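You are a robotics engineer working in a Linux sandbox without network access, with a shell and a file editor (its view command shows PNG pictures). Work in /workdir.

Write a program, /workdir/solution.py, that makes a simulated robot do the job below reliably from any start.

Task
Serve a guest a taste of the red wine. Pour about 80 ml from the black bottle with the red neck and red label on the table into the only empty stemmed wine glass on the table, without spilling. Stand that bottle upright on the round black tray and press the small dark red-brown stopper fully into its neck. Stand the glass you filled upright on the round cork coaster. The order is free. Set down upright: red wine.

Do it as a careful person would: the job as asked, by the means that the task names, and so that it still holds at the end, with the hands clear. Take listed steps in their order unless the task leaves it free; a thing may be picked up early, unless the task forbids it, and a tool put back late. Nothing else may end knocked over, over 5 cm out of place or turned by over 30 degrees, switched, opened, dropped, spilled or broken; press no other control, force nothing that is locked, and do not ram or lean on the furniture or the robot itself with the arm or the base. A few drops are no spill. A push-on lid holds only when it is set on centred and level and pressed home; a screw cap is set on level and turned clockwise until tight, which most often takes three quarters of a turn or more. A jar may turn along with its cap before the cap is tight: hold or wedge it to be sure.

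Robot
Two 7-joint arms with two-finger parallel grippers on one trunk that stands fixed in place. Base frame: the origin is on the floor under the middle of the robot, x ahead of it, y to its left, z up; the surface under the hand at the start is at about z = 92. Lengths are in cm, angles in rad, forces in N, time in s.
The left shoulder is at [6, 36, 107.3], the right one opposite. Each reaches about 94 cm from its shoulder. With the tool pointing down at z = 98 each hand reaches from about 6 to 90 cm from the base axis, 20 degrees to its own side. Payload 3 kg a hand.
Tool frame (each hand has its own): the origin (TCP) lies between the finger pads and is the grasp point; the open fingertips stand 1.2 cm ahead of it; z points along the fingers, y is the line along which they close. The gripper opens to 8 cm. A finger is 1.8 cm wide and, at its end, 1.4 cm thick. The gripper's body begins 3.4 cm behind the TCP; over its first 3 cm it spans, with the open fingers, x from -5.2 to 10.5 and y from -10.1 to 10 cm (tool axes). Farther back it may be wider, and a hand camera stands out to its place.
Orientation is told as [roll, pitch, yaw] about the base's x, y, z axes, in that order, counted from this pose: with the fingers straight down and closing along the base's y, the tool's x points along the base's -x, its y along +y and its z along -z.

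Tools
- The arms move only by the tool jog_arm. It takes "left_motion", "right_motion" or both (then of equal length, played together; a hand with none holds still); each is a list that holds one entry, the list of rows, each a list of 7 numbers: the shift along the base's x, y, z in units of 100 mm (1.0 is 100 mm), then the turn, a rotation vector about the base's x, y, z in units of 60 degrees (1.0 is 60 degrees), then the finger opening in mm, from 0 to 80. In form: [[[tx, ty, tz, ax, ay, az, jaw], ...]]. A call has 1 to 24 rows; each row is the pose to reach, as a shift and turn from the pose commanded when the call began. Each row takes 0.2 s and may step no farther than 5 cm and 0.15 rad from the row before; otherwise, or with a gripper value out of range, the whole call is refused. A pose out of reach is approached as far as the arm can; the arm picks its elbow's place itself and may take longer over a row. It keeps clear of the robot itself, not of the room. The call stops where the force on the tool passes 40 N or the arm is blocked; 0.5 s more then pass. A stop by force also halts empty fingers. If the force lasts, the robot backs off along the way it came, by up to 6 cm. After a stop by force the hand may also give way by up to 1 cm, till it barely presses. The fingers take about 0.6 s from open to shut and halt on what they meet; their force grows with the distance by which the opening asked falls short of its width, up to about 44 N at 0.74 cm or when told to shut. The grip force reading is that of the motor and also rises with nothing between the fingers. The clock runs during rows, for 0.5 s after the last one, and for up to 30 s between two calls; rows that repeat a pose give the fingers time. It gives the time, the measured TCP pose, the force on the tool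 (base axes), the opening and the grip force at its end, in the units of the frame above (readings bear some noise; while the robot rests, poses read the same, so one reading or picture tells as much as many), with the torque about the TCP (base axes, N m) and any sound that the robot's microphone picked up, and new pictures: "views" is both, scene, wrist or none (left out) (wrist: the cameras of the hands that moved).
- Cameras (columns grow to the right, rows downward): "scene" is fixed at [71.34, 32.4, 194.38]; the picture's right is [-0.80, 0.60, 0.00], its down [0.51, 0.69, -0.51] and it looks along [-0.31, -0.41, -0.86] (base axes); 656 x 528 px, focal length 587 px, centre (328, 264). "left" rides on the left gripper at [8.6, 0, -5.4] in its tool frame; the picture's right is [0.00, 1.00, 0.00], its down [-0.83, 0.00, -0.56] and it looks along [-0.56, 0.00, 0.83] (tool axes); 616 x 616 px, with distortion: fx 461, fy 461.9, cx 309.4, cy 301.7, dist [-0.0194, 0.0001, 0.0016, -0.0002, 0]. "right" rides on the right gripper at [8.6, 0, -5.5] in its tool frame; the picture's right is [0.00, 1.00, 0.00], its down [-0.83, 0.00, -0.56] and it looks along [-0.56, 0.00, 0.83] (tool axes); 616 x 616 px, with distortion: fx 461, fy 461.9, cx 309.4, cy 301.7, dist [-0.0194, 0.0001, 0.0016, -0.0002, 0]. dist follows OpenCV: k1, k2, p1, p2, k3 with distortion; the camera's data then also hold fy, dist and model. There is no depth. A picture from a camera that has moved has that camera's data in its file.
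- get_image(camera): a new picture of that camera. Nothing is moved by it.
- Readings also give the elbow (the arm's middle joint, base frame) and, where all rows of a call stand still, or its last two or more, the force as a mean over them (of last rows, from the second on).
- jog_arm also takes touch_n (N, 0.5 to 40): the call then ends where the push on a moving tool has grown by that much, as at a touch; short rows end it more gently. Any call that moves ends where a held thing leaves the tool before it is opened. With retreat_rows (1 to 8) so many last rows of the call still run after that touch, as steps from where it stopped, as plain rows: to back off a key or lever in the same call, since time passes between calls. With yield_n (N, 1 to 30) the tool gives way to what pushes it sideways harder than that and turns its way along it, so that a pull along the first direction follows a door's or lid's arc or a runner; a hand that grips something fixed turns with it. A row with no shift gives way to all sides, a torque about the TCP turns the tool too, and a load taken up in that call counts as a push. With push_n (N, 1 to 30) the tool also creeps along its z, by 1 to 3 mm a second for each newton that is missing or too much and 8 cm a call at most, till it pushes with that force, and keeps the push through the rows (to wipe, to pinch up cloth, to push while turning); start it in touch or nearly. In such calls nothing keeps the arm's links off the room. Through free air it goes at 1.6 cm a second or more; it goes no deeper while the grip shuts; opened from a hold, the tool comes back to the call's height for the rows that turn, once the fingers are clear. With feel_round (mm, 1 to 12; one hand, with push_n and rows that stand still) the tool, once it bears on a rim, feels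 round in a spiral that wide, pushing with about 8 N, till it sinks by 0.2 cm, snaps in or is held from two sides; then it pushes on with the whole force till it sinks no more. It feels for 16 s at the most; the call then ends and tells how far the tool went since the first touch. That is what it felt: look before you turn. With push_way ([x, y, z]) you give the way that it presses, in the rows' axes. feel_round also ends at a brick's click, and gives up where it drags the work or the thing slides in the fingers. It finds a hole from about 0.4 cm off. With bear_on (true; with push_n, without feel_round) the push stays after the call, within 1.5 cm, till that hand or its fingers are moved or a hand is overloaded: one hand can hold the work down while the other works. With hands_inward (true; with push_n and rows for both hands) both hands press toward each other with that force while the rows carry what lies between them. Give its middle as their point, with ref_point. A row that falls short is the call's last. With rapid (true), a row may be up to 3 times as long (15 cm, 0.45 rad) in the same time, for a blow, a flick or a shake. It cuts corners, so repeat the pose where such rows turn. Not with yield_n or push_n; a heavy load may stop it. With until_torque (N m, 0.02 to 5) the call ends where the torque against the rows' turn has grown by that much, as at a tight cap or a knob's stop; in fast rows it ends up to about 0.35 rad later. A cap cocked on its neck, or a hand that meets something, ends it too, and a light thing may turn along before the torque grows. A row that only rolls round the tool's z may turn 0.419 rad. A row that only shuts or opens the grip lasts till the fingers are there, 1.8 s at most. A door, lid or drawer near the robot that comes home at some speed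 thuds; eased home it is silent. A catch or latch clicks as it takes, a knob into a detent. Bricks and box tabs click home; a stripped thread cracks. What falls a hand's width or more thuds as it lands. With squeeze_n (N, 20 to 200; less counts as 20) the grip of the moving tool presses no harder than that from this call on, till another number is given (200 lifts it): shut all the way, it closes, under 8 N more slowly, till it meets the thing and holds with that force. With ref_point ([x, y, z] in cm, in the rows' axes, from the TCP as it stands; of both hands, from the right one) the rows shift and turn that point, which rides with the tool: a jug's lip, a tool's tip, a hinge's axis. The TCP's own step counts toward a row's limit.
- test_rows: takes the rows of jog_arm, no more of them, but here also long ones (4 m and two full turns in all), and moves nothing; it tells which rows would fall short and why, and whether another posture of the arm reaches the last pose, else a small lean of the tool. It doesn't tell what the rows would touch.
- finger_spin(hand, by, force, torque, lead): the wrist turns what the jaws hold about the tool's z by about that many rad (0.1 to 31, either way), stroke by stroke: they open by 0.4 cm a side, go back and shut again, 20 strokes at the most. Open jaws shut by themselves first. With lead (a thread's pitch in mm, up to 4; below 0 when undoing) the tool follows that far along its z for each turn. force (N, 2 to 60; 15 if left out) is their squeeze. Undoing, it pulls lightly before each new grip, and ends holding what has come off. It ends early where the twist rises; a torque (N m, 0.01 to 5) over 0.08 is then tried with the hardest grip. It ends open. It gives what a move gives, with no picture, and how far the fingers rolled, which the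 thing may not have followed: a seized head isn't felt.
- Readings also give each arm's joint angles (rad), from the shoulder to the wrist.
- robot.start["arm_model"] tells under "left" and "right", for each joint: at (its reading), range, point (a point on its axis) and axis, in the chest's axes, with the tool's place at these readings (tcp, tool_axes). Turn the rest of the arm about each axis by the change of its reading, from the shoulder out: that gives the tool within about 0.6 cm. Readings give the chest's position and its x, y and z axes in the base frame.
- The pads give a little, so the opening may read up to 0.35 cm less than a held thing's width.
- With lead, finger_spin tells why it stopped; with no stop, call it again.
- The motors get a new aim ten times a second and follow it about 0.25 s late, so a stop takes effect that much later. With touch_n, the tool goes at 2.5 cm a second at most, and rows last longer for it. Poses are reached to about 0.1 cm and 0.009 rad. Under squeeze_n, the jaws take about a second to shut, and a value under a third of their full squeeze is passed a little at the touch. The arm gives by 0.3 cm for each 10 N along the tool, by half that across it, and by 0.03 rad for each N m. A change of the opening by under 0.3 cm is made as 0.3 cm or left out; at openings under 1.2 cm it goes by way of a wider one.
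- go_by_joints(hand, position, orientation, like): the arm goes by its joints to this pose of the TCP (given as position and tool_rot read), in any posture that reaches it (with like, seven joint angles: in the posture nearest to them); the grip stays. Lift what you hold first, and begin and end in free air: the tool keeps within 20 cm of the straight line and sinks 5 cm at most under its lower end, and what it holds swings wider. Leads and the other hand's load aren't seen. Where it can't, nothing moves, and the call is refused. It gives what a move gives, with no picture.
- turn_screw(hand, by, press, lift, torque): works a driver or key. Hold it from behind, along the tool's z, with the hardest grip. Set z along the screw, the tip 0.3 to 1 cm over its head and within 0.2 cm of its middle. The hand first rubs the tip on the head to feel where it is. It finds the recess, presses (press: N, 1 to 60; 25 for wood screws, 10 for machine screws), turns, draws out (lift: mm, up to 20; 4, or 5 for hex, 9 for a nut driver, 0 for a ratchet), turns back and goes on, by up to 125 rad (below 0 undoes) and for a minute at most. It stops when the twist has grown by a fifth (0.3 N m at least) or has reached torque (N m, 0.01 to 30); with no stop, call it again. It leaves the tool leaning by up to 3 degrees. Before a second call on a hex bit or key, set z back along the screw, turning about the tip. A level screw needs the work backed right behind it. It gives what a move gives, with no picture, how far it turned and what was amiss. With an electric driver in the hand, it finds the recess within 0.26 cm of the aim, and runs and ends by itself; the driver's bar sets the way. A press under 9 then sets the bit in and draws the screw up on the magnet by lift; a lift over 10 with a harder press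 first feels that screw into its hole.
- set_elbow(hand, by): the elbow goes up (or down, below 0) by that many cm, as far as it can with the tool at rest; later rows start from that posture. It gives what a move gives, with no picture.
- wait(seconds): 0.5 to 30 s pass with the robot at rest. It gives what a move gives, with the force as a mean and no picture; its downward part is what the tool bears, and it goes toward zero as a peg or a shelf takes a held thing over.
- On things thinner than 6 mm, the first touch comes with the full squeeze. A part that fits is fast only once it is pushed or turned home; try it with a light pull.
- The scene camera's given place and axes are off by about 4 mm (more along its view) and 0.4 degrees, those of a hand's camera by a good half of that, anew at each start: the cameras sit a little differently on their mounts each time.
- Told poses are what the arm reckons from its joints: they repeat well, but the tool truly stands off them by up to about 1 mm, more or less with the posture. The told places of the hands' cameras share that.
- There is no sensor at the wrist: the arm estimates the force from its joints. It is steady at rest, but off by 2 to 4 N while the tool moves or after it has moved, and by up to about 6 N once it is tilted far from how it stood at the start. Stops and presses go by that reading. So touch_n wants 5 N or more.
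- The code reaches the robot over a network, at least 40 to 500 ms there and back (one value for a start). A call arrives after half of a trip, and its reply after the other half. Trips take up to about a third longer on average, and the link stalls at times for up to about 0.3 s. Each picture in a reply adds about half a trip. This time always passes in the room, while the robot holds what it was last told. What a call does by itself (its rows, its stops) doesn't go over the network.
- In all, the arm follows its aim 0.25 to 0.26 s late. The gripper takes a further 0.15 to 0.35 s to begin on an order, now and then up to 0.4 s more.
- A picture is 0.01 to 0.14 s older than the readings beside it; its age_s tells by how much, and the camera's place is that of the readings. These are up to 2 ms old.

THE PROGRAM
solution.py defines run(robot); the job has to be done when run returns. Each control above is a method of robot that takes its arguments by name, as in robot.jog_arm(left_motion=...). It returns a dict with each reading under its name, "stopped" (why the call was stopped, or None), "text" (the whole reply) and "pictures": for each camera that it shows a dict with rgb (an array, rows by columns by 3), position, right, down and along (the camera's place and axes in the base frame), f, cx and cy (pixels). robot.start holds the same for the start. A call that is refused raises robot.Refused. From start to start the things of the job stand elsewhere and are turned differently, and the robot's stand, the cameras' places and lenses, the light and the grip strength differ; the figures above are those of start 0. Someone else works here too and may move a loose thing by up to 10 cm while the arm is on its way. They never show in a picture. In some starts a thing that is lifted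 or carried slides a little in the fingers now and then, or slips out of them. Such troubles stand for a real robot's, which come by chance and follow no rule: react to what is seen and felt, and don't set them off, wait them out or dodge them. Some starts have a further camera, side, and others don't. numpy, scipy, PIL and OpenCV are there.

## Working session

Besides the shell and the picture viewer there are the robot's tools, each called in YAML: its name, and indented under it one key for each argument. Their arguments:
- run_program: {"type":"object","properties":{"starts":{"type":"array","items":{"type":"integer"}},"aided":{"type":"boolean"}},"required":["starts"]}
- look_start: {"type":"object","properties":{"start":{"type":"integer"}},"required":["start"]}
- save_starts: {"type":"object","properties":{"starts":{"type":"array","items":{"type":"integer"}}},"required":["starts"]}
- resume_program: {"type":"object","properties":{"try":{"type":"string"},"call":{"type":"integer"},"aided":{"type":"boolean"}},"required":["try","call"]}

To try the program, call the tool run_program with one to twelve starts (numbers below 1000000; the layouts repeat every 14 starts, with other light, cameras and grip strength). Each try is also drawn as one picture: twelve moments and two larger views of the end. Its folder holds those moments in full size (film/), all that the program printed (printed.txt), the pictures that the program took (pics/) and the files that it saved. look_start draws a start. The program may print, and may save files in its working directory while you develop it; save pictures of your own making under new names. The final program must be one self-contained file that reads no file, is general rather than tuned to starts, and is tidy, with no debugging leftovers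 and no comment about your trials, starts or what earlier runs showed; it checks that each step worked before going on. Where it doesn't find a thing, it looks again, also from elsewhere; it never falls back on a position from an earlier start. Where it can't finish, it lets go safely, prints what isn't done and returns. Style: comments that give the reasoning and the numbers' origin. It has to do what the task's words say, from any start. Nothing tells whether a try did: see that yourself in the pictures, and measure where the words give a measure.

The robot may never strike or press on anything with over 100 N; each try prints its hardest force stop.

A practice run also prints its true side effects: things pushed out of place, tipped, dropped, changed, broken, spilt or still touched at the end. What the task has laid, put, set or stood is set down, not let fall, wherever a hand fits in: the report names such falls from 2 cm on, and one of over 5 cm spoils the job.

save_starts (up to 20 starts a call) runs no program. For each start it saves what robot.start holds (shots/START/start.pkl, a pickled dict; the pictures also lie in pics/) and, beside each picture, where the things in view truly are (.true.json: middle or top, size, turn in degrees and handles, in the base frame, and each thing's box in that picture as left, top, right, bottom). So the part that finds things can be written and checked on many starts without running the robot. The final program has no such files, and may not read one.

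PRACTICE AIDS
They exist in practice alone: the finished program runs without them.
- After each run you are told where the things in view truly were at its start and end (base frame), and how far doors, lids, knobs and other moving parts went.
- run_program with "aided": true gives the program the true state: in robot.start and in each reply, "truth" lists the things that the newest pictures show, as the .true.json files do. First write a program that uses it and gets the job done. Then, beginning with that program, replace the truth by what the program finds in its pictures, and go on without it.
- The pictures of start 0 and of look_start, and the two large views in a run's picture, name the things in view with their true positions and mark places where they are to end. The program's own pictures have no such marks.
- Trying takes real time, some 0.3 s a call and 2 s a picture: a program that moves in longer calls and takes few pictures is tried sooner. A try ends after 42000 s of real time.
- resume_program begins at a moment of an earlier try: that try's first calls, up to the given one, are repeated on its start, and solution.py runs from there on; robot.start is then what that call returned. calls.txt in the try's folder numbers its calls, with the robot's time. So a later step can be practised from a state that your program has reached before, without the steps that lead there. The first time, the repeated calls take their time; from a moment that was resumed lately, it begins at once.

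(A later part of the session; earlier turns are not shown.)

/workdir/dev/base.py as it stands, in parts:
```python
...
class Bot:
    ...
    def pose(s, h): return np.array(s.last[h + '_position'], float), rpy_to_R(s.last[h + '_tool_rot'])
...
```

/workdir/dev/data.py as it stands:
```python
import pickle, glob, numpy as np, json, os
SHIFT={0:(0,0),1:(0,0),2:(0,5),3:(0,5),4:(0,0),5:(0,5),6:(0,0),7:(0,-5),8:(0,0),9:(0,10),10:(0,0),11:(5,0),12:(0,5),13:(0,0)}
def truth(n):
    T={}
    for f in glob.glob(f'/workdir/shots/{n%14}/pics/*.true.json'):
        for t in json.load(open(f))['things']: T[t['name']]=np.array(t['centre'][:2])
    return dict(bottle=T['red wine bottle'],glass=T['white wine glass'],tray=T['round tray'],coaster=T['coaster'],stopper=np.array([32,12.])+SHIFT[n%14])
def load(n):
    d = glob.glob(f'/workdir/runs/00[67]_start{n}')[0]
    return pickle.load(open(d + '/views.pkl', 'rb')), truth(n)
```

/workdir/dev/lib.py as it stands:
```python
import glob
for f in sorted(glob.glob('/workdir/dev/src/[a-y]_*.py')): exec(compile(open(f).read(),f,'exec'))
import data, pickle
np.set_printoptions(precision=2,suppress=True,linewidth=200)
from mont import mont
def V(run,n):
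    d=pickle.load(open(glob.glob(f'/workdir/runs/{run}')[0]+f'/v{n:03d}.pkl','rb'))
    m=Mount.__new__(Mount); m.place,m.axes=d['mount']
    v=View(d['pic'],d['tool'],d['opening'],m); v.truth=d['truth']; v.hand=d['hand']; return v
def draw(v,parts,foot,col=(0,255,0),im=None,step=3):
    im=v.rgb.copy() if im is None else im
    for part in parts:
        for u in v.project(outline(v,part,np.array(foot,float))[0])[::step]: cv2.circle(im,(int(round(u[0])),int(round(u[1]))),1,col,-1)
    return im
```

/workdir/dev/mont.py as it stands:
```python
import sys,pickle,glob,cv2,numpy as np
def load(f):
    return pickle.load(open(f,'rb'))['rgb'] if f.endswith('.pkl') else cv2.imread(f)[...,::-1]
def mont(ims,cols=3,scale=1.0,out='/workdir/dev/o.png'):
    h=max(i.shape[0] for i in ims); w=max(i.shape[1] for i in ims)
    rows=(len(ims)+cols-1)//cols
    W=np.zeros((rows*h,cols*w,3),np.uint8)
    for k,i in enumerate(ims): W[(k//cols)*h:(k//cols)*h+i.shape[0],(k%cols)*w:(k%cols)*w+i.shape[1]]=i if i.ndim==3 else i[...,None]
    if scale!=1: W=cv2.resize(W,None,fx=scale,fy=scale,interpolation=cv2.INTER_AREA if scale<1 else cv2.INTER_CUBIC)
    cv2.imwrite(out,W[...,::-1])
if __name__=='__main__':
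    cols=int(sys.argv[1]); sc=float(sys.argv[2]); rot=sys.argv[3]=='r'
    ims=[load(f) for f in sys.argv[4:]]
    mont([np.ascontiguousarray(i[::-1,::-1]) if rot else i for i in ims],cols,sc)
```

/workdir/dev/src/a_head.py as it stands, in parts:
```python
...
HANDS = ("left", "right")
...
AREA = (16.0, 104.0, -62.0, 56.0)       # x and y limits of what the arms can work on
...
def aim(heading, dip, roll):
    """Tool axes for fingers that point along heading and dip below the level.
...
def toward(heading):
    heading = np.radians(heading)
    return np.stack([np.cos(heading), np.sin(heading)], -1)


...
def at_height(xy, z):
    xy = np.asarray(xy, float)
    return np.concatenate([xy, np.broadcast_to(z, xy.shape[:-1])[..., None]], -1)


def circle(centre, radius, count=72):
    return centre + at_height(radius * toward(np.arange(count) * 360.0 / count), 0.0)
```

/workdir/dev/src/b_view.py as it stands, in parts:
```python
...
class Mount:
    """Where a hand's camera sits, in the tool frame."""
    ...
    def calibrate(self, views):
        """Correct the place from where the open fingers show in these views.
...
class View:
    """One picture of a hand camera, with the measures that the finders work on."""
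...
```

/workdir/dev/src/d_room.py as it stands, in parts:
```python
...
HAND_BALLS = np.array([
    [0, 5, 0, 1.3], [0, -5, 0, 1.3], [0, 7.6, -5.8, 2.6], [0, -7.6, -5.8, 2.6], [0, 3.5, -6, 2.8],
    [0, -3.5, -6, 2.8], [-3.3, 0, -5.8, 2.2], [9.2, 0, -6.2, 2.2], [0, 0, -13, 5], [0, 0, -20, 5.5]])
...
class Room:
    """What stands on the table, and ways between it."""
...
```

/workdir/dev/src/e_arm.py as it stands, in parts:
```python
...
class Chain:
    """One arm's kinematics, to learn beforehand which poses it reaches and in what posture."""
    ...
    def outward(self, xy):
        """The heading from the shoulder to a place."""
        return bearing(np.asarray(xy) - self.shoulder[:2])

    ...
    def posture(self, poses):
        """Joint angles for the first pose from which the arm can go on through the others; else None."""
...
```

```bash
cd /workdir/dev; ls ../runs/005_start6; cat ../runs/004_start6/printed.txt | cut -c1-150 | sed -n 18,75p; cat > t15.py <<'EOF'
from lib import *
from mont import load
fs=sorted(glob.glob('/workdir/runs/005_start6/v*.pkl'))[:3]
g=sorted(glob.glob('/workdir/runs/004_start6/v*.pkl'))
fs+=[g[i] for i in (20,21,22)]
mont([load(f)[::-1,::-1].copy() for f in fs],3,0.8)
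EOF
python3 t15.py
```

```text
calls.txt
film
film.png
pics
printed.txt
solution.py
v000_left_yaw-45.pkl
v001_left_yaw-60.pkl
v002_left_yaw-75.pkl
v003_left_yaw-90.pkl
v004_left_yaw-105.pkl
v005_left_yaw-120.pkl
t 132.0 th 80.5 true 80.49 lv 0.00 F [-1.64, -0.39, -7.12] T [0.18, 0.42, -0.33] None
t 134.7 th 82.0 true 82.09 lv 0.00 F [-0.11, -0.15, -7.21] T [0.18, 0.35, -0.31] None
t 137.2 th 83.5 true 83.41 lv 0.00 F [-1.12, 0.71, -8.22] T [0.1, 0.22, -0.23] None
t 139.8 th 85.0 true 84.79 lv 0.00 F [-0.41, 0.35, -8.54] T [0.18, 0.15, -0.21] None
t 142.4 th 86.5 true 86.79 lv 0.00 F [-0.57, 0.04, -7.77] T [0.22, 0.17, -0.29] None
t 144.9 th 88.0 true 87.82 lv 0.00 F [-1.67, -0.01, -7.94] T [0.15, 0.14, -0.29] None
t 147.4 th 89.5 true 89.60 lv 0.00 F [-2.24, -0.47, -6.83] T [0.13, 0.22, -0.25] None
t 149.9 th 91.0 true 91.09 lv 0.00 F [-1.04, -1.03, -5.47] T [-0.02, 0.41, -0.28] None
t 152.5 th 92.5 true 92.52 lv 0.00 F [-2.31, -0.3, -5.75] T [0.07, 0.36, -0.35] None
t 155.1 th 94.0 true 94.01 lv 0.00 F [-1.48, -0.77, -5.67] T [-0.03, 0.34, -0.36] None
t 157.7 th 95.5 true 95.39 lv 0.00 F [-0.54, -0.76, -6.4] T [0.06, 0.23, -0.41] None
t 160.3 th 97.0 true 96.82 lv 0.00 F [-2.64, -0.77, -5.41] T [0.17, 0.19, -0.26] None
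t 162.8 th 98.5 true 98.59 lv 0.00 F [-1.69, -0.71, -4.38] T [0.08, 0.24, -0.24] None
t 165.4 th 100.0 true 100.03 lv 0.00 F [-2.21, -0.44, -5.69] T [0.23, 0.11, -0.33] None
t 166.8 th 100.0 true 99.91 lv 0.00 F [-2.22, -0.44, -5.58] T [0.24, 0.11, -0.33] None
t 168.3 th 100.0 true 99.91 lv 0.00 F [-2.22, -0.42, -5.53] T [0.25, 0.12, -0.33] None
t 169.7 th 100.0 true 99.91 lv 0.00 F [-2.21, -0.42, -5.48] T [0.24, 0.12, -0.33] None
t 171.2 th 100.0 true 99.91 lv 0.00 F [-2.23, -0.43, -5.45] T [0.24, 0.11, -0.33] None
t 173.7 th 100.7 true 100.89 lv 0.00 F [-1.03, -0.49, -4.49] T [0.16, 0.28, -0.29] None
t 175.1 th 100.7 true 100.89 lv 0.00 F [-0.99, -0.52, -4.41] T [0.16, 0.28, -0.28] None
t 176.6 th 100.7 true 100.89 lv 0.00 F [-0.97, -0.55, -4.37] T [0.16, 0.28, -0.27] None
t 178.0 th 100.7 true 100.89 lv 0.00 F [-0.97, -0.56, -4.35] T [0.16, 0.29, -0.27] None
t 180.3 th 101.4 true 101.29 lv 0.00 F [-0.96, -0.53, -4.57] T [0.18, 0.33, -0.25] None
t 181.8 th 101.4 true 101.29 lv 0.00 F [-0.93, -0.54, -4.59] T [0.18, 0.33, -0.25] None
t 183.3 th 101.4 true 101.29 lv 0.00 F [-0.89, -0.54, -4.58] T [0.18, 0.33, -0.25] None
t 184.7 th 101.4 true 101.29 lv 0.00 F [-0.89, -0.48, -4.58] T [0.18, 0.33, -0.25] None
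t 187.1 th 102.1 true 102.38 lv 0.00 F [-1.83, -0.52, -4.07] T [0.18, 0.39, -0.26] None
t 188.6 th 102.1 true 102.38 lv 0.00 F [-1.83, -0.51, -4.03] T [0.18, 0.4, -0.28] None
t 190.0 th 102.1 true 102.38 lv 0.00 F [-1.85, -0.5, -4.02] T [0.18, 0.39, -0.27] None
t 191.5 th 102.1 true 102.38 lv 0.00 F [-1.86, -0.49, -4.0] T [0.18, 0.4, -0.27] None
t 193.8 th 102.8 true 102.38 lv 0.00 F [-1.63, -0.67, -3.88] T [0.21, 0.39, -0.26] None
t 195.3 th 102.8 true 102.38 lv 0.00 F [-1.61, -0.67, -3.85] T [0.21, 0.38, -0.27] None
t 196.8 th 102.8 true 102.38 lv 0.00 F [-1.62, -0.68, -3.9] T [0.21, 0.37, -0.26] None
t 198.3 th 102.8 true 102.38 lv 0.00 F [-1.61, -0.67, -3.87] T [0.21, 0.38, -0.27] None
t 200.6 th 103.5 true 103.52 lv 0.00 F [-2.31, 0.44, -3.01] T [0.16, 0.4, -0.35] None
t 202.1 th 103.5 true 103.52 lv 0.00 F [-2.36, 0.43, -3.04] T [0.16, 0.39, -0.36] None
t 203.5 th 103.5 true 103.41 lv 0.00 F [-2.34, 0.42, -3.04] T [0.16, 0.39, -0.35] None
t 205.0 th 103.5 true 103.41 lv 0.00 F [-2.34, 0.42, -3.01] T [0.16, 0.39, -0.35] None
t 207.3 th 104.2 true 104.50 lv 0.00 F [-1.93, 0.33, -3.28] T [0.11, 0.3, -0.36] None
t 208.8 th 104.2 true 104.50 lv 0.00 F [-1.97, 0.29, -3.28] T [0.12, 0.29, -0.35] None
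t 210.2 th 104.2 true 104.50 lv 0.00 F [-1.96, 0.3, -3.24] T [0.12, 0.3, -0.36] None
t 211.7 th 104.2 true 104.50 lv 0.00 F [-1.93, 0.31, -3.23] T [0.12, 0.3, -0.36] None
t 214.1 th 104.9 true 104.90 lv 0.00 F [-1.9, 0.3, -4.13] T [0.15, 0.2, -0.4] None
t 215.5 th 104.9 true 104.90 lv 0.00 F [-1.93, 0.29, -4.11] T [0.15, 0.19, -0.4] None
t 217.0 th 104.9 true 104.90 lv 0.00 F [-1.95, 0.31, -4.12] T [0.15, 0.18, -0.4] None
t 218.5 th 104.9 true 104.90 lv 0.00 F [-1.96, 0.31, -4.12] T [0.15, 0.18, -0.4] None
t 220.8 th 105.6 true 105.70 lv 0.00 F [-1.36, -0.22, -3.26] T [0.11, 0.23, -0.2] None
t 222.3 th 105.6 true 105.70 lv 0.00 F [-1.34, -0.21, -3.3] T [0.12, 0.23, -0.19] None
t 223.7 th 105.6 true 105.70 lv 0.00 F [-1.32, -0.18, -3.32] T [0.11, 0.22, -0.2] None
t 225.2 th 105.6 true 105.70 lv 0.00 F [-1.32, -0.19, -3.33] T [0.12, 0.22, -0.2] None
t 227.5 th 106.3 true 106.10 lv 0.00 F [-0.86, -1.23, -3.49] T [0.03, 0.21, -0.1] None
t 229.0 th 106.3 true 106.10 lv 0.00 F [-0.86, -1.25, -3.46] T [0.04, 0.21, -0.09] None
t 230.4 th 106.3 true 106.10 lv 0.00 F [-0.86, -1.24, -3.47] T [0.04, 0.21, -0.09] None
t 231.9 th 106.3 true 106.10 lv 0.00 F [-0.91, -1.25, -3.49] T [0.04, 0.22, -0.09] None
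t 234.2 th 107.0 true 107.02 lv 0.00 F [-1.3, -0.29, -3.65] T [0.11, 0.2, -0.24] None
t 235.7 th 107.0 true 107.02 lv 0.00 F [-1.27, -0.32, -3.65] T [0.11, 0.2, -0.25] None
t 237.2 th 107.0 true 107.02 lv 0.00 F [-1.26, -0.35, -3.68] T [0.11, 0.2, -0.24] None
t 238.6 th 107.0 true 107.02 lv 0.00 F [-1.28, -0.34, -3.73] T [0.11, 0.2, -0.25] None
```

View /workdir/dev/o.png

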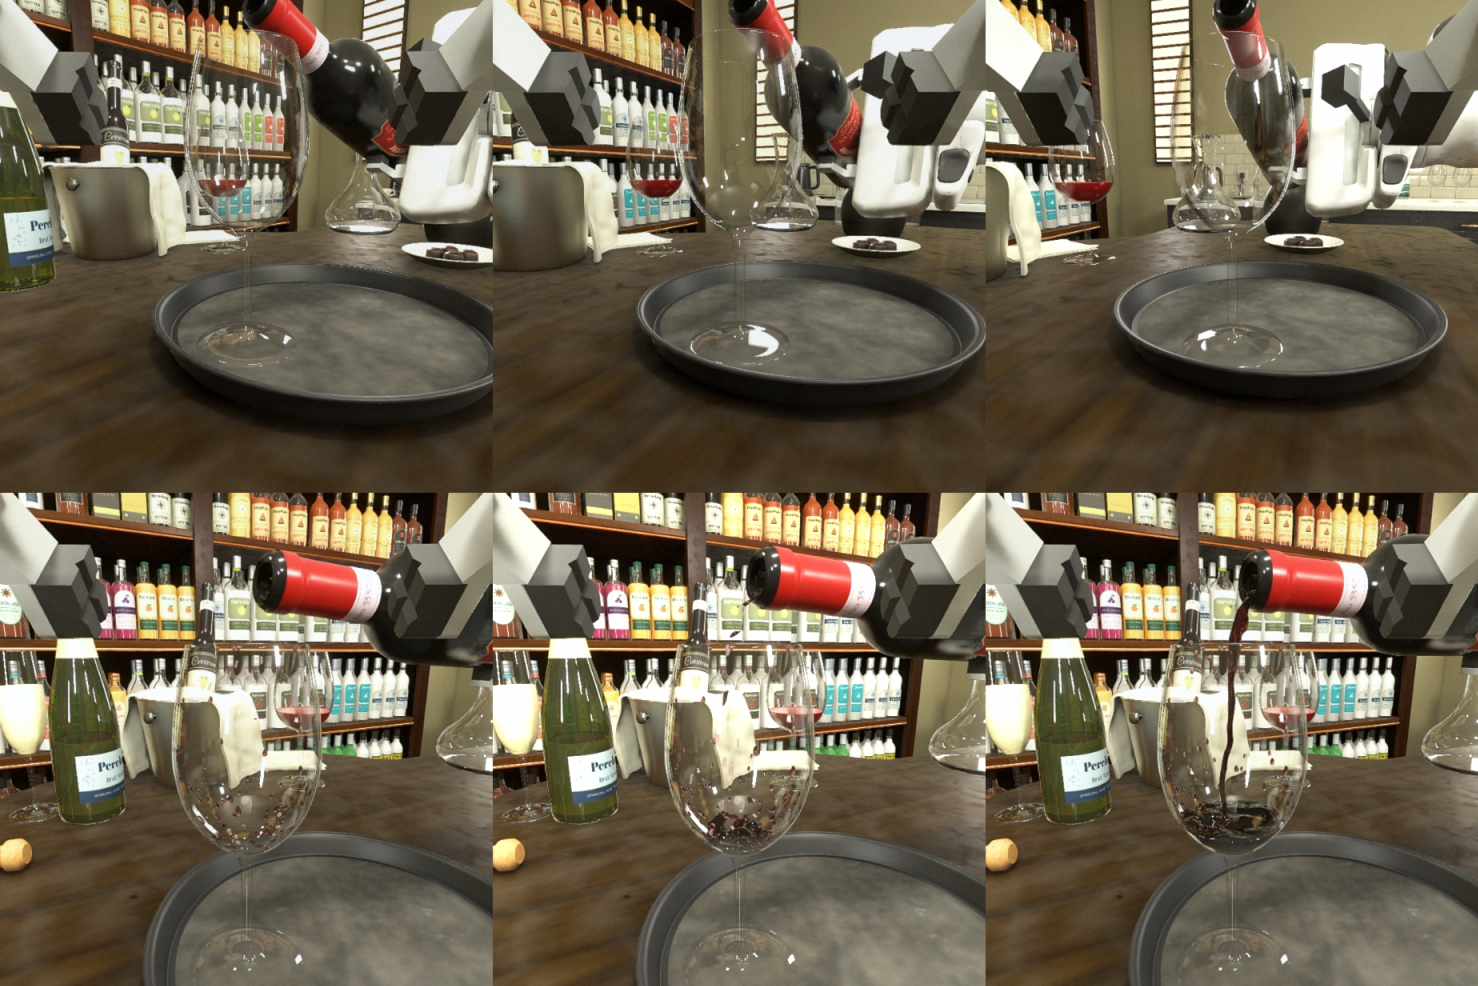

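```bash
cd /workdir/dev; cat ex5.py | head -40; cat t9.py; cat t10.py
```

```text
def run(robot):
    import time
    t0 = time.time()
    last = robot.start
    cur = {h: np.array([*last[h + '_position'], 0, 90, 0.]) for h in ('left', 'right')}
    views = []
    def keep(r):
        for h in ('left', 'right'):
            if h in r['pictures']:
                d = dict(r['pictures'][h]); d['cam'] = h; d['truth'] = r.get('truth'); d['tool'] = (np.array(r[h + '_position']), rpy_to_R(r[h + '_tool_rot'])); d['width'] = r[h + '_grip_width']
                views.append(d)
    keep(last)
    def go(views_='wrist', turn=8.0, **tg):
        nonlocal last
        tg = {h: np.array(v, float) for h, v in tg.items()}
        n = int(max(max(np.ceil(np.linalg.norm((v - cur[h])[:3]) / 4.5), np.ceil(np.abs((v - cur[h])[3:]).sum() / turn)) for h, v in tg.items()))
        kw = {}
        for h, v in tg.items():
            p0, R0 = np.array(last[h + '_position']), rpy_to_R(last[h + '_tool_rot'])
            P = [cur[h] + (v - cur[h]) * k / n for k in range(1, n + 1)]
            kw[h + '_motion'] = [[[*map(float, (p[:3] - p0) / 10), *map(float, logrot(aim(*p[3:]) @ R0.T) / np.radians(60)), 80] for p in P]]
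            cur[h] = v
        last = robot.jog_arm(views=views_, **kw); keep(last)
        for h, v in tg.items(): print(h, last['clock'], v, np.round(np.array(last[h + '_position']) - v[:3], 1), np.round(last[h + '_joint angles'], 2), last['stopped'])
    go(left=[32, 22, 141, 0, 90, 0], right=[32, -22, 141, 0, 90, 0])
    go('none', left=[38, 24, 141, 0, 90, 90], right=[38, -24, 141, 0, 90, -90])
    go(left=[46, 24, 141, 0, 60, 180], right=[46, -22, 141, 0, 60, -180])
    go(left=[70, 24, 138, 0, 56, 180], right=[70, -26, 138, 0, 56, -180])
    go(left=[66, -2, 138, -25, 56, 180], right=[36, -40, 140, -15, 70, -180])
    print(robot.test_rows(left_motion=[[[0, 0, -1, 0, 0, 0, 80], [4, 0, -1, 0, 0, 0, 80]]]))
    print('real', time.time() - t0)
    pickle.dump(views, open('views.pkl', 'wb'))
from lib import *
import pickle
np.set_printoptions(precision=2,suppress=True,linewidth=200)
A=[]
def px(ws):
    o=[]
    for side in (0,1):
        fit=sum(w.pad_corner_map(side) for w in ws); o.append(PAD_PIXELS[side]+np.array(np.unravel_index(fit.argmax(),fit.shape))*.5-45)
    return np.ravel(o)
for n in range(14,28):
    W,T,E=views_of(n,False)
    for h in HANDS:
        ws=[w for w in W if w.cam==h]; a=np.array([px([w]) for w in ws]); A.append(px(ws))
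        if np.abs(a-A[-1]).max()>1.1: print(n,h,np.abs(a-A[-1]).max(1))
for i in range(14):
    s=pickle.load(open(f'../shots/{i}/start.pkl','rb'))
    for h in HANDS:
        A.append(px([View(s['pictures'][h],(np.array(s[h+'_position']),axes_of(s[h+'_tool_rot'])),8,np.zeros(3))]))
A=np.array(A); print(A[:28].mean(0),A[28:].mean(0),A.mean(0),A.std(0),A.min(0),A.max(0), (A[:,1]-A[:,3]).std())
print(A[::2].mean(0),A[1::2].mean(0))
from lib import *
import pickle,time
np.set_printoptions(precision=2,suppress=True,linewidth=200)
s=pickle.load(open('../shots/0/start.pkl','rb')); C={h:Chain(s,h) for h in HANDS}
def P(c,xy,z,off,dip,roll): return np.array([*xy,z,c.outward(xy)+off,dip,roll])
offs=(-60,-45,-30,-15,0,15,30,45,60)
for n in range(14):
    T=data.truth(n); c=C['left']; t0=time.time()
    g=T['tray']+[1,7.8]
    def row(c,a,b,z,dip,offs,hov): return ''.join('.' if c.posture([P(c,a,hov,o,dip,180),P(c,a,z,o,dip,180),P(c,b,z,o,dip,180)]) is None else 'X' for o in offs)
    print(n,T['glass'],'glass',[row(c,T['glass'],g,112.5,d,offs,130) for d in (60,45,35)],'coaster',[row(c,g,T['coaster'],112.5,d,offs,130) for d in (60,45)],
      'neck',[row(C['right'],T['bottle'],T['tray']+[-1,-6],121.5,d,offs,134) for d in (15,25)],round(time.time()-t0,1))
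```

```bash
cd /workdir/dev; cat >> lib.py <<'EOF'
def views_of(n):
    D,T=data.load(n); M={}; W=[]
    for d in D:
        M.setdefault(d['cam'],Mount(d,d['tool']))
        v=View(d,d['tool'],d['width'],M[d['cam']]); v.cam=d['cam']; W.append(v)
    for h in HANDS: M[h].calibrate([w for w in W if w.cam==h])
    return W,{k:at_height(v,92.) for k,v in T.items()}
EOF
cat > t16.py <<'EOF'
from lib import *
s=pickle.load(open('../shots/0/start.pkl','rb')); C={h:Chain(s,h) for h in HANDS}
R={}
for n in range(14,28):
    W,T=views_of(n); R[n%14]=(Room(W,T,92.,{h:C[h].shoulder for h in HANDS}).distance,T)
pickle.dump(R,open('rooms.pkl','wb'))
EOF
time python3 t16.py
cat > t17.py <<'EOF'
from lib import *
s=pickle.load(open('../shots/0/start.pkl','rb')); C={h:Chain(s,h) for h in HANDS}
R=pickle.load(open('rooms.pkl','rb'))
def gap(D,c,r): return (ndimage.map_coordinates(D,(c-[AREA[0],AREA[2],92]).T,order=1,mode='nearest')-r).min()
for n,(D,T) in R.items():
    h0=C['right'].outward(T['tray'][:2]+[0,-6])-38; out=[]
    for dh in (-15,0,15):
        h=h0+dh; G=T['tray']+at_height(1*toward(h)+7.6*toward(h+90),.4); g=[];gh=[]
        for th in range(0,95,5):
            sd=np.interp(th,[0,30,55,70,90],[-13.6,-6,-1,-1,-1.2]); z=np.interp(th,[0,30,55,70,90],[36.6,34.6,26.4,24.8,23.8])
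            A=aim(h,0,180-th); M=G+at_height(sd*toward(h+90),z)
            g.append(gap(D,M-np.array([12,20,29.5])[:,None]*A[:,0],3.75))
            gh.append(gap(D,M-A@[20.7,0,.5]+HAND_BALLS[:,:3]@A.T,HAND_BALLS[:,3]))
        B=T['tray']+at_height(-1*toward(h)-6*toward(h+90),13); A=aim(h,0,180)
        ga=min(gap(D,B-k*A[:,2]+HAND_BALLS[:,:3]@A.T,HAND_BALLS[:,3]) for k in (0,4,8))
        out.append(f'{min(g):5.1f}@{5*np.argmin(g):2d} {min(gh):5.1f} {ga:5.1f}')
    G=T['tray']+at_height(1*toward(h0)+7.6*toward(h0+90),.4); lv=[]
    for hd in (-75,-65,-57,-48,-40,-30):
        A=aim(hd,36,0); P=G+at_height(-27*toward(hd),12.9)-A@[8.6,0,-5.4]; pose=np.array([*P,hd,36,0]); up=pose.copy(); up[2]=138
        q=C['left'].posture([up,pose]); q1=C['left'].posture([pose])
        lv.append(f"{gap(D,P+HAND_BALLS[:,:3]@A.T,HAND_BALLS[:,3]):4.1f}{'.' if q1 is None else 'o' if q is None else 'X'}")
    print(n,T['tray'][:2],f'{h0:.0f}',' | '.join(out),'  L',' '.join(lv))
EOF
python3 t17.py
```

```text
0 [50.3  2.2] -2  -0.8@90   0.5   3.7 |   1.9@70  -2.6   0.3 |   3.5@65  -2.0  -0.5   L  4.1X  8.3X  9.1. 11.3. 13.9. 17.6.
1 [53.2  8. ] 1   7.9@70  -2.5  -3.6 |   7.5@70  -0.9  -1.5 |  10.0@65   2.7  -0.9   L  0.2X  4.5X  4.4X  6.0.  5.8.  2.8.
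2 [53.3 13. ] 4   8.1@70   2.8  -0.4 |   8.5@70   7.2   2.2 |  10.9@60   9.4   6.0   L  0.8X  4.1X  4.0X  5.4.  6.8.  3.8.
3 [53.3 13. ] 4   8.1@70   2.8  -0.4 |   8.3@70   7.2   2.2 |  10.9@60   9.0   6.0   L  0.7X  4.1X  4.0X  5.4.  6.8.  3.8.
4 [52.1 13.6] 5  11.2@20  -3.5  -2.7 |  12.7@70  -1.4  -2.3 |  13.8@55   1.4  -0.3   L  1.7X  2.3X  3.0X  5.2.  7.5. 10.6.
5 [53.3 13. ] 4   8.1@70  -3.1  -3.7 |   8.2@65  -1.1  -2.1 |  10.9@65   1.8  -0.9   L  0.8X  4.1X  4.0X  5.4.  6.8.  3.8.
6 [53.2  8. ] 1   7.7@65   7.0  11.8 |   7.3@70   3.9   9.1 |   9.6@65   5.9   1.9   L  0.2X  4.5X  4.4X  6.0.  8.4. 11.9.
7 [61.6  7.7] -4  11.9@75  20.2  19.7 |  12.8@70  18.3  18.6 |  10.2@90  14.8  13.7   L  3.5X  0.1X  0.4X  4.4X  6.8X  7.9X
8 [52.7  1.9] -4   0.0@90  -5.0  -3.4 |   1.5@70  -3.3  -2.0 |   3.8@60  -4.6  -3.1   L  2.8X  6.9X  8.3X 10.0. 10.6.  7.6.
9 [55.3 20. ] 7   9.3@70   2.0   0.4 |  10.4@65   4.3  -3.4 |  12.3@90   8.0   2.9   L -0.5X  3.8X  3.0X  4.0X  5.9.  8.8.
10 [53.2  8. ] 1   7.9@70  -1.6  -3.2 |   7.5@70   0.7   0.1 |  10.0@60   4.9   0.4   L  0.2X  4.5X  4.4X  6.0.  5.9.  2.8.
11 [57.8 10.2] -0  10.1@65  17.9  19.7 |   9.5@70  16.1  13.4 |  11.8@60  15.6   9.2   L -0.3X  2.9X  3.0X  3.9X  5.9.  9.1.
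12 [51.1 14.4] 7   9.3@65   4.5  -0.6 |   9.5@70   8.1   3.1 |  11.8@65   8.7   6.6   L  2.9X  3.0X  4.3X  6.7.  8.4.  5.7.
13 [53.2  8. ] 1   7.5@65  -3.1  -3.8 |   7.3@70  -0.9  -1.6 |   9.6@65   2.6  -1.1   L  0.2X  4.5X  4.4X  6.0.  8.4.  9.6.
real	0m27.381s
user	0m26.893s
sys	0m2.514s
```

```bash
cd /workdir/dev; cat > t18.py <<'EOF'
from lib import *
from mont import load
R=pickle.load(open('rooms.pkl','rb')); ims=[]
for n in (0,1,4,8):
    ims.append(load(glob.glob(f'/workdir/shots/{n}/pics/*scene.png')[0]))
for n in (0,1,4,8):
    D,T=R[n]; H=((D==0)*np.arange(38)).max(2); im=cv2.applyColorMap((H*7).astype(np.uint8),cv2.COLORMAP_JET)[...,::-1].copy()
    im=cv2.resize(im,None,fx=5.5,fy=5.5,interpolation=cv2.INTER_NEAREST)
    for k,r in (('tray',14.5),('coaster',5),('stopper',1.6),('glass',4.3),('bottle',3.75)):
        cv2.circle(im,(int((T[k][1]-AREA[2])*5.5),int((T[k][0]-AREA[0])*5.5)),int(r*5.5),(255,255,255),1)
    ims.append(im)
mont(ims,4,0.6)
EOF
python3 t18.py
```

```text
(no output)
```

View /workdir/dev/o.png

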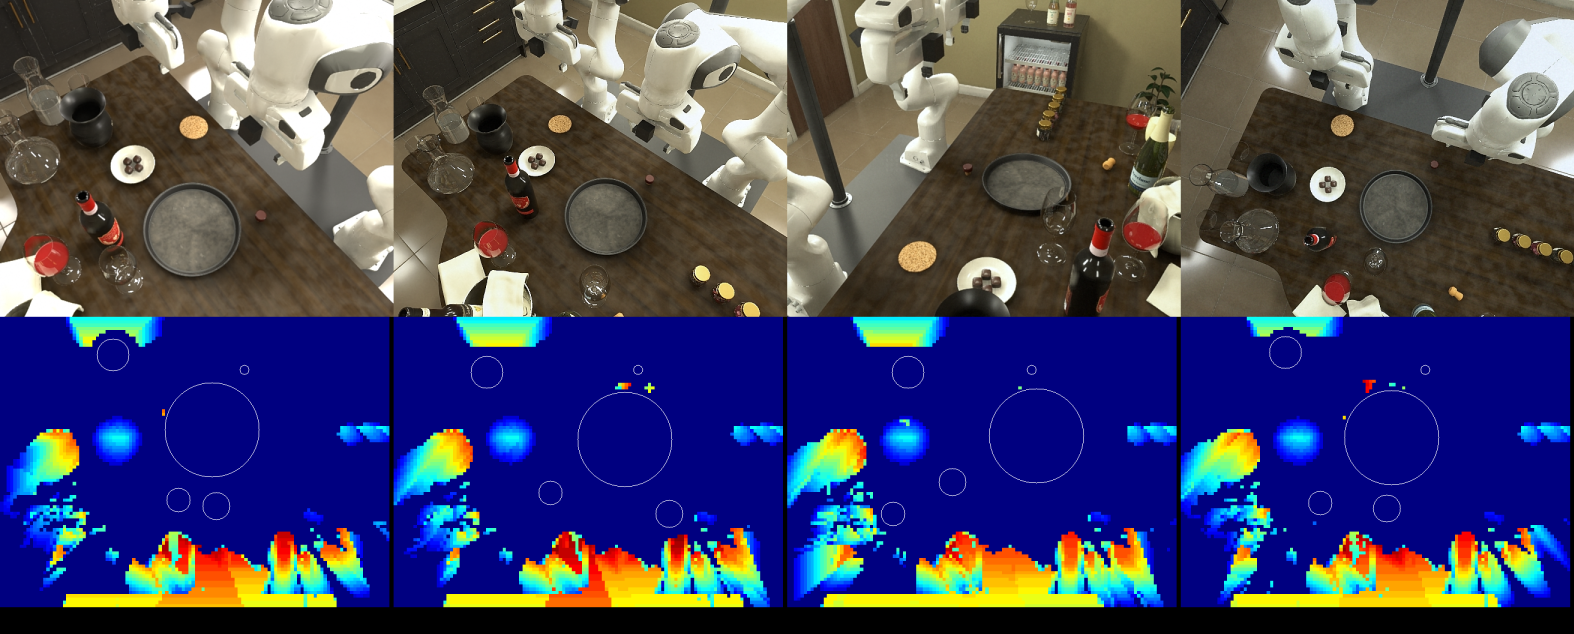

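```bash
cd /workdir/dev; cat prof.py; cat > t19.py <<'EOF'
import numpy as np
g=np.mgrid[-3.6:3.6:0.08,-3.6:3.6:0.08,0.8:33.3:0.08]; x,y,h=g
r=np.interp(h,[0,20,21.5,23,24.5,26,33.3],[3.45,3.45,3.1,2.2,1.2,0.95,0.95]); m=x*x+y*y<r*r
x,h=x[m],h[m]; dv=.08**3; print(m.sum()*dv)
last=None
for th in range(50,101,2):
    t=np.radians(th); z=(h-33.3)*np.cos(t)+x*np.sin(t); lip=-0.95*np.sin(t)
    if th>90: lip=(26-33.3)*np.cos(t)-.95*np.sin(t)
    V=(z<lip).sum()*dv; print(th,round(V),None if last is None else round((last-V)/2,1)); last=V
EOF
python3 t19.py
```

```text
from base import *; from mont import mont; import glob
def rect(pic,c,z0,z1,w,s):
    c=np.array([*c,0.]); d=c-pic['position']; d[2]=0; d/=np.linalg.norm(d); r=np.array([d[1],-d[0],0])
    zs=np.arange(z1,z0,-1/s); us=np.arange(-w,w,1/s)
    P=c+us[None,:,None]*r+zs[:,None,None]*np.array([0,0,1.])
    uv=project(pic,P).astype(np.float32)
    im=cv2.remap(pic['rgb'],uv[...,0],uv[...,1],cv2.INTER_CUBIC)
    im=(255*(im/255)**0.7).astype(np.uint8)
    for z in range(int(z0)+1,int(z1)+1):
        v=int((z1-z)*s); cv2.line(im,(0,v),(14,v),(0,255,0),1); cv2.putText(im,str(z-92),(15,v+4),0,0.4,(0,255,0),1)
        for u in range(-int(w)+1,int(w)+1): cv2.circle(im,(int((u+w)*s),v),1,(0,255,255),-1)
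    return im
if __name__=='__main__':
    L=lambda n: pickle.load(open(glob.glob(f'../runs/002_start6/v{n:03d}*')[0],'rb'))
    mont([rect(L(8),(74.1,15.4),90,115,6,44),rect(L(7),(74.1,15.4),90,115,6,44),rect(L(12),(66.5,-16.3),109,127,4.5,60)],3)
843.6556800000002
50 840 None
52 840 0.1
54 840 0.1
56 840 0.1
58 839 0.2
60 839 0.2
62 839 0.2
64 838 0.2
66 838 0.3
68 837 0.3
70 836 0.4
72 835 0.6
74 829 2.9
76 817 6.3
78 794 11.2
80 758 18.1
82 698 29.8
84 605 46.7
86 494 55.3
88 378 58.3
90 268 55.0
92 193 37.2
94 131 31.1
96 82 24.5
98 54 13.8
100 39 7.7
```

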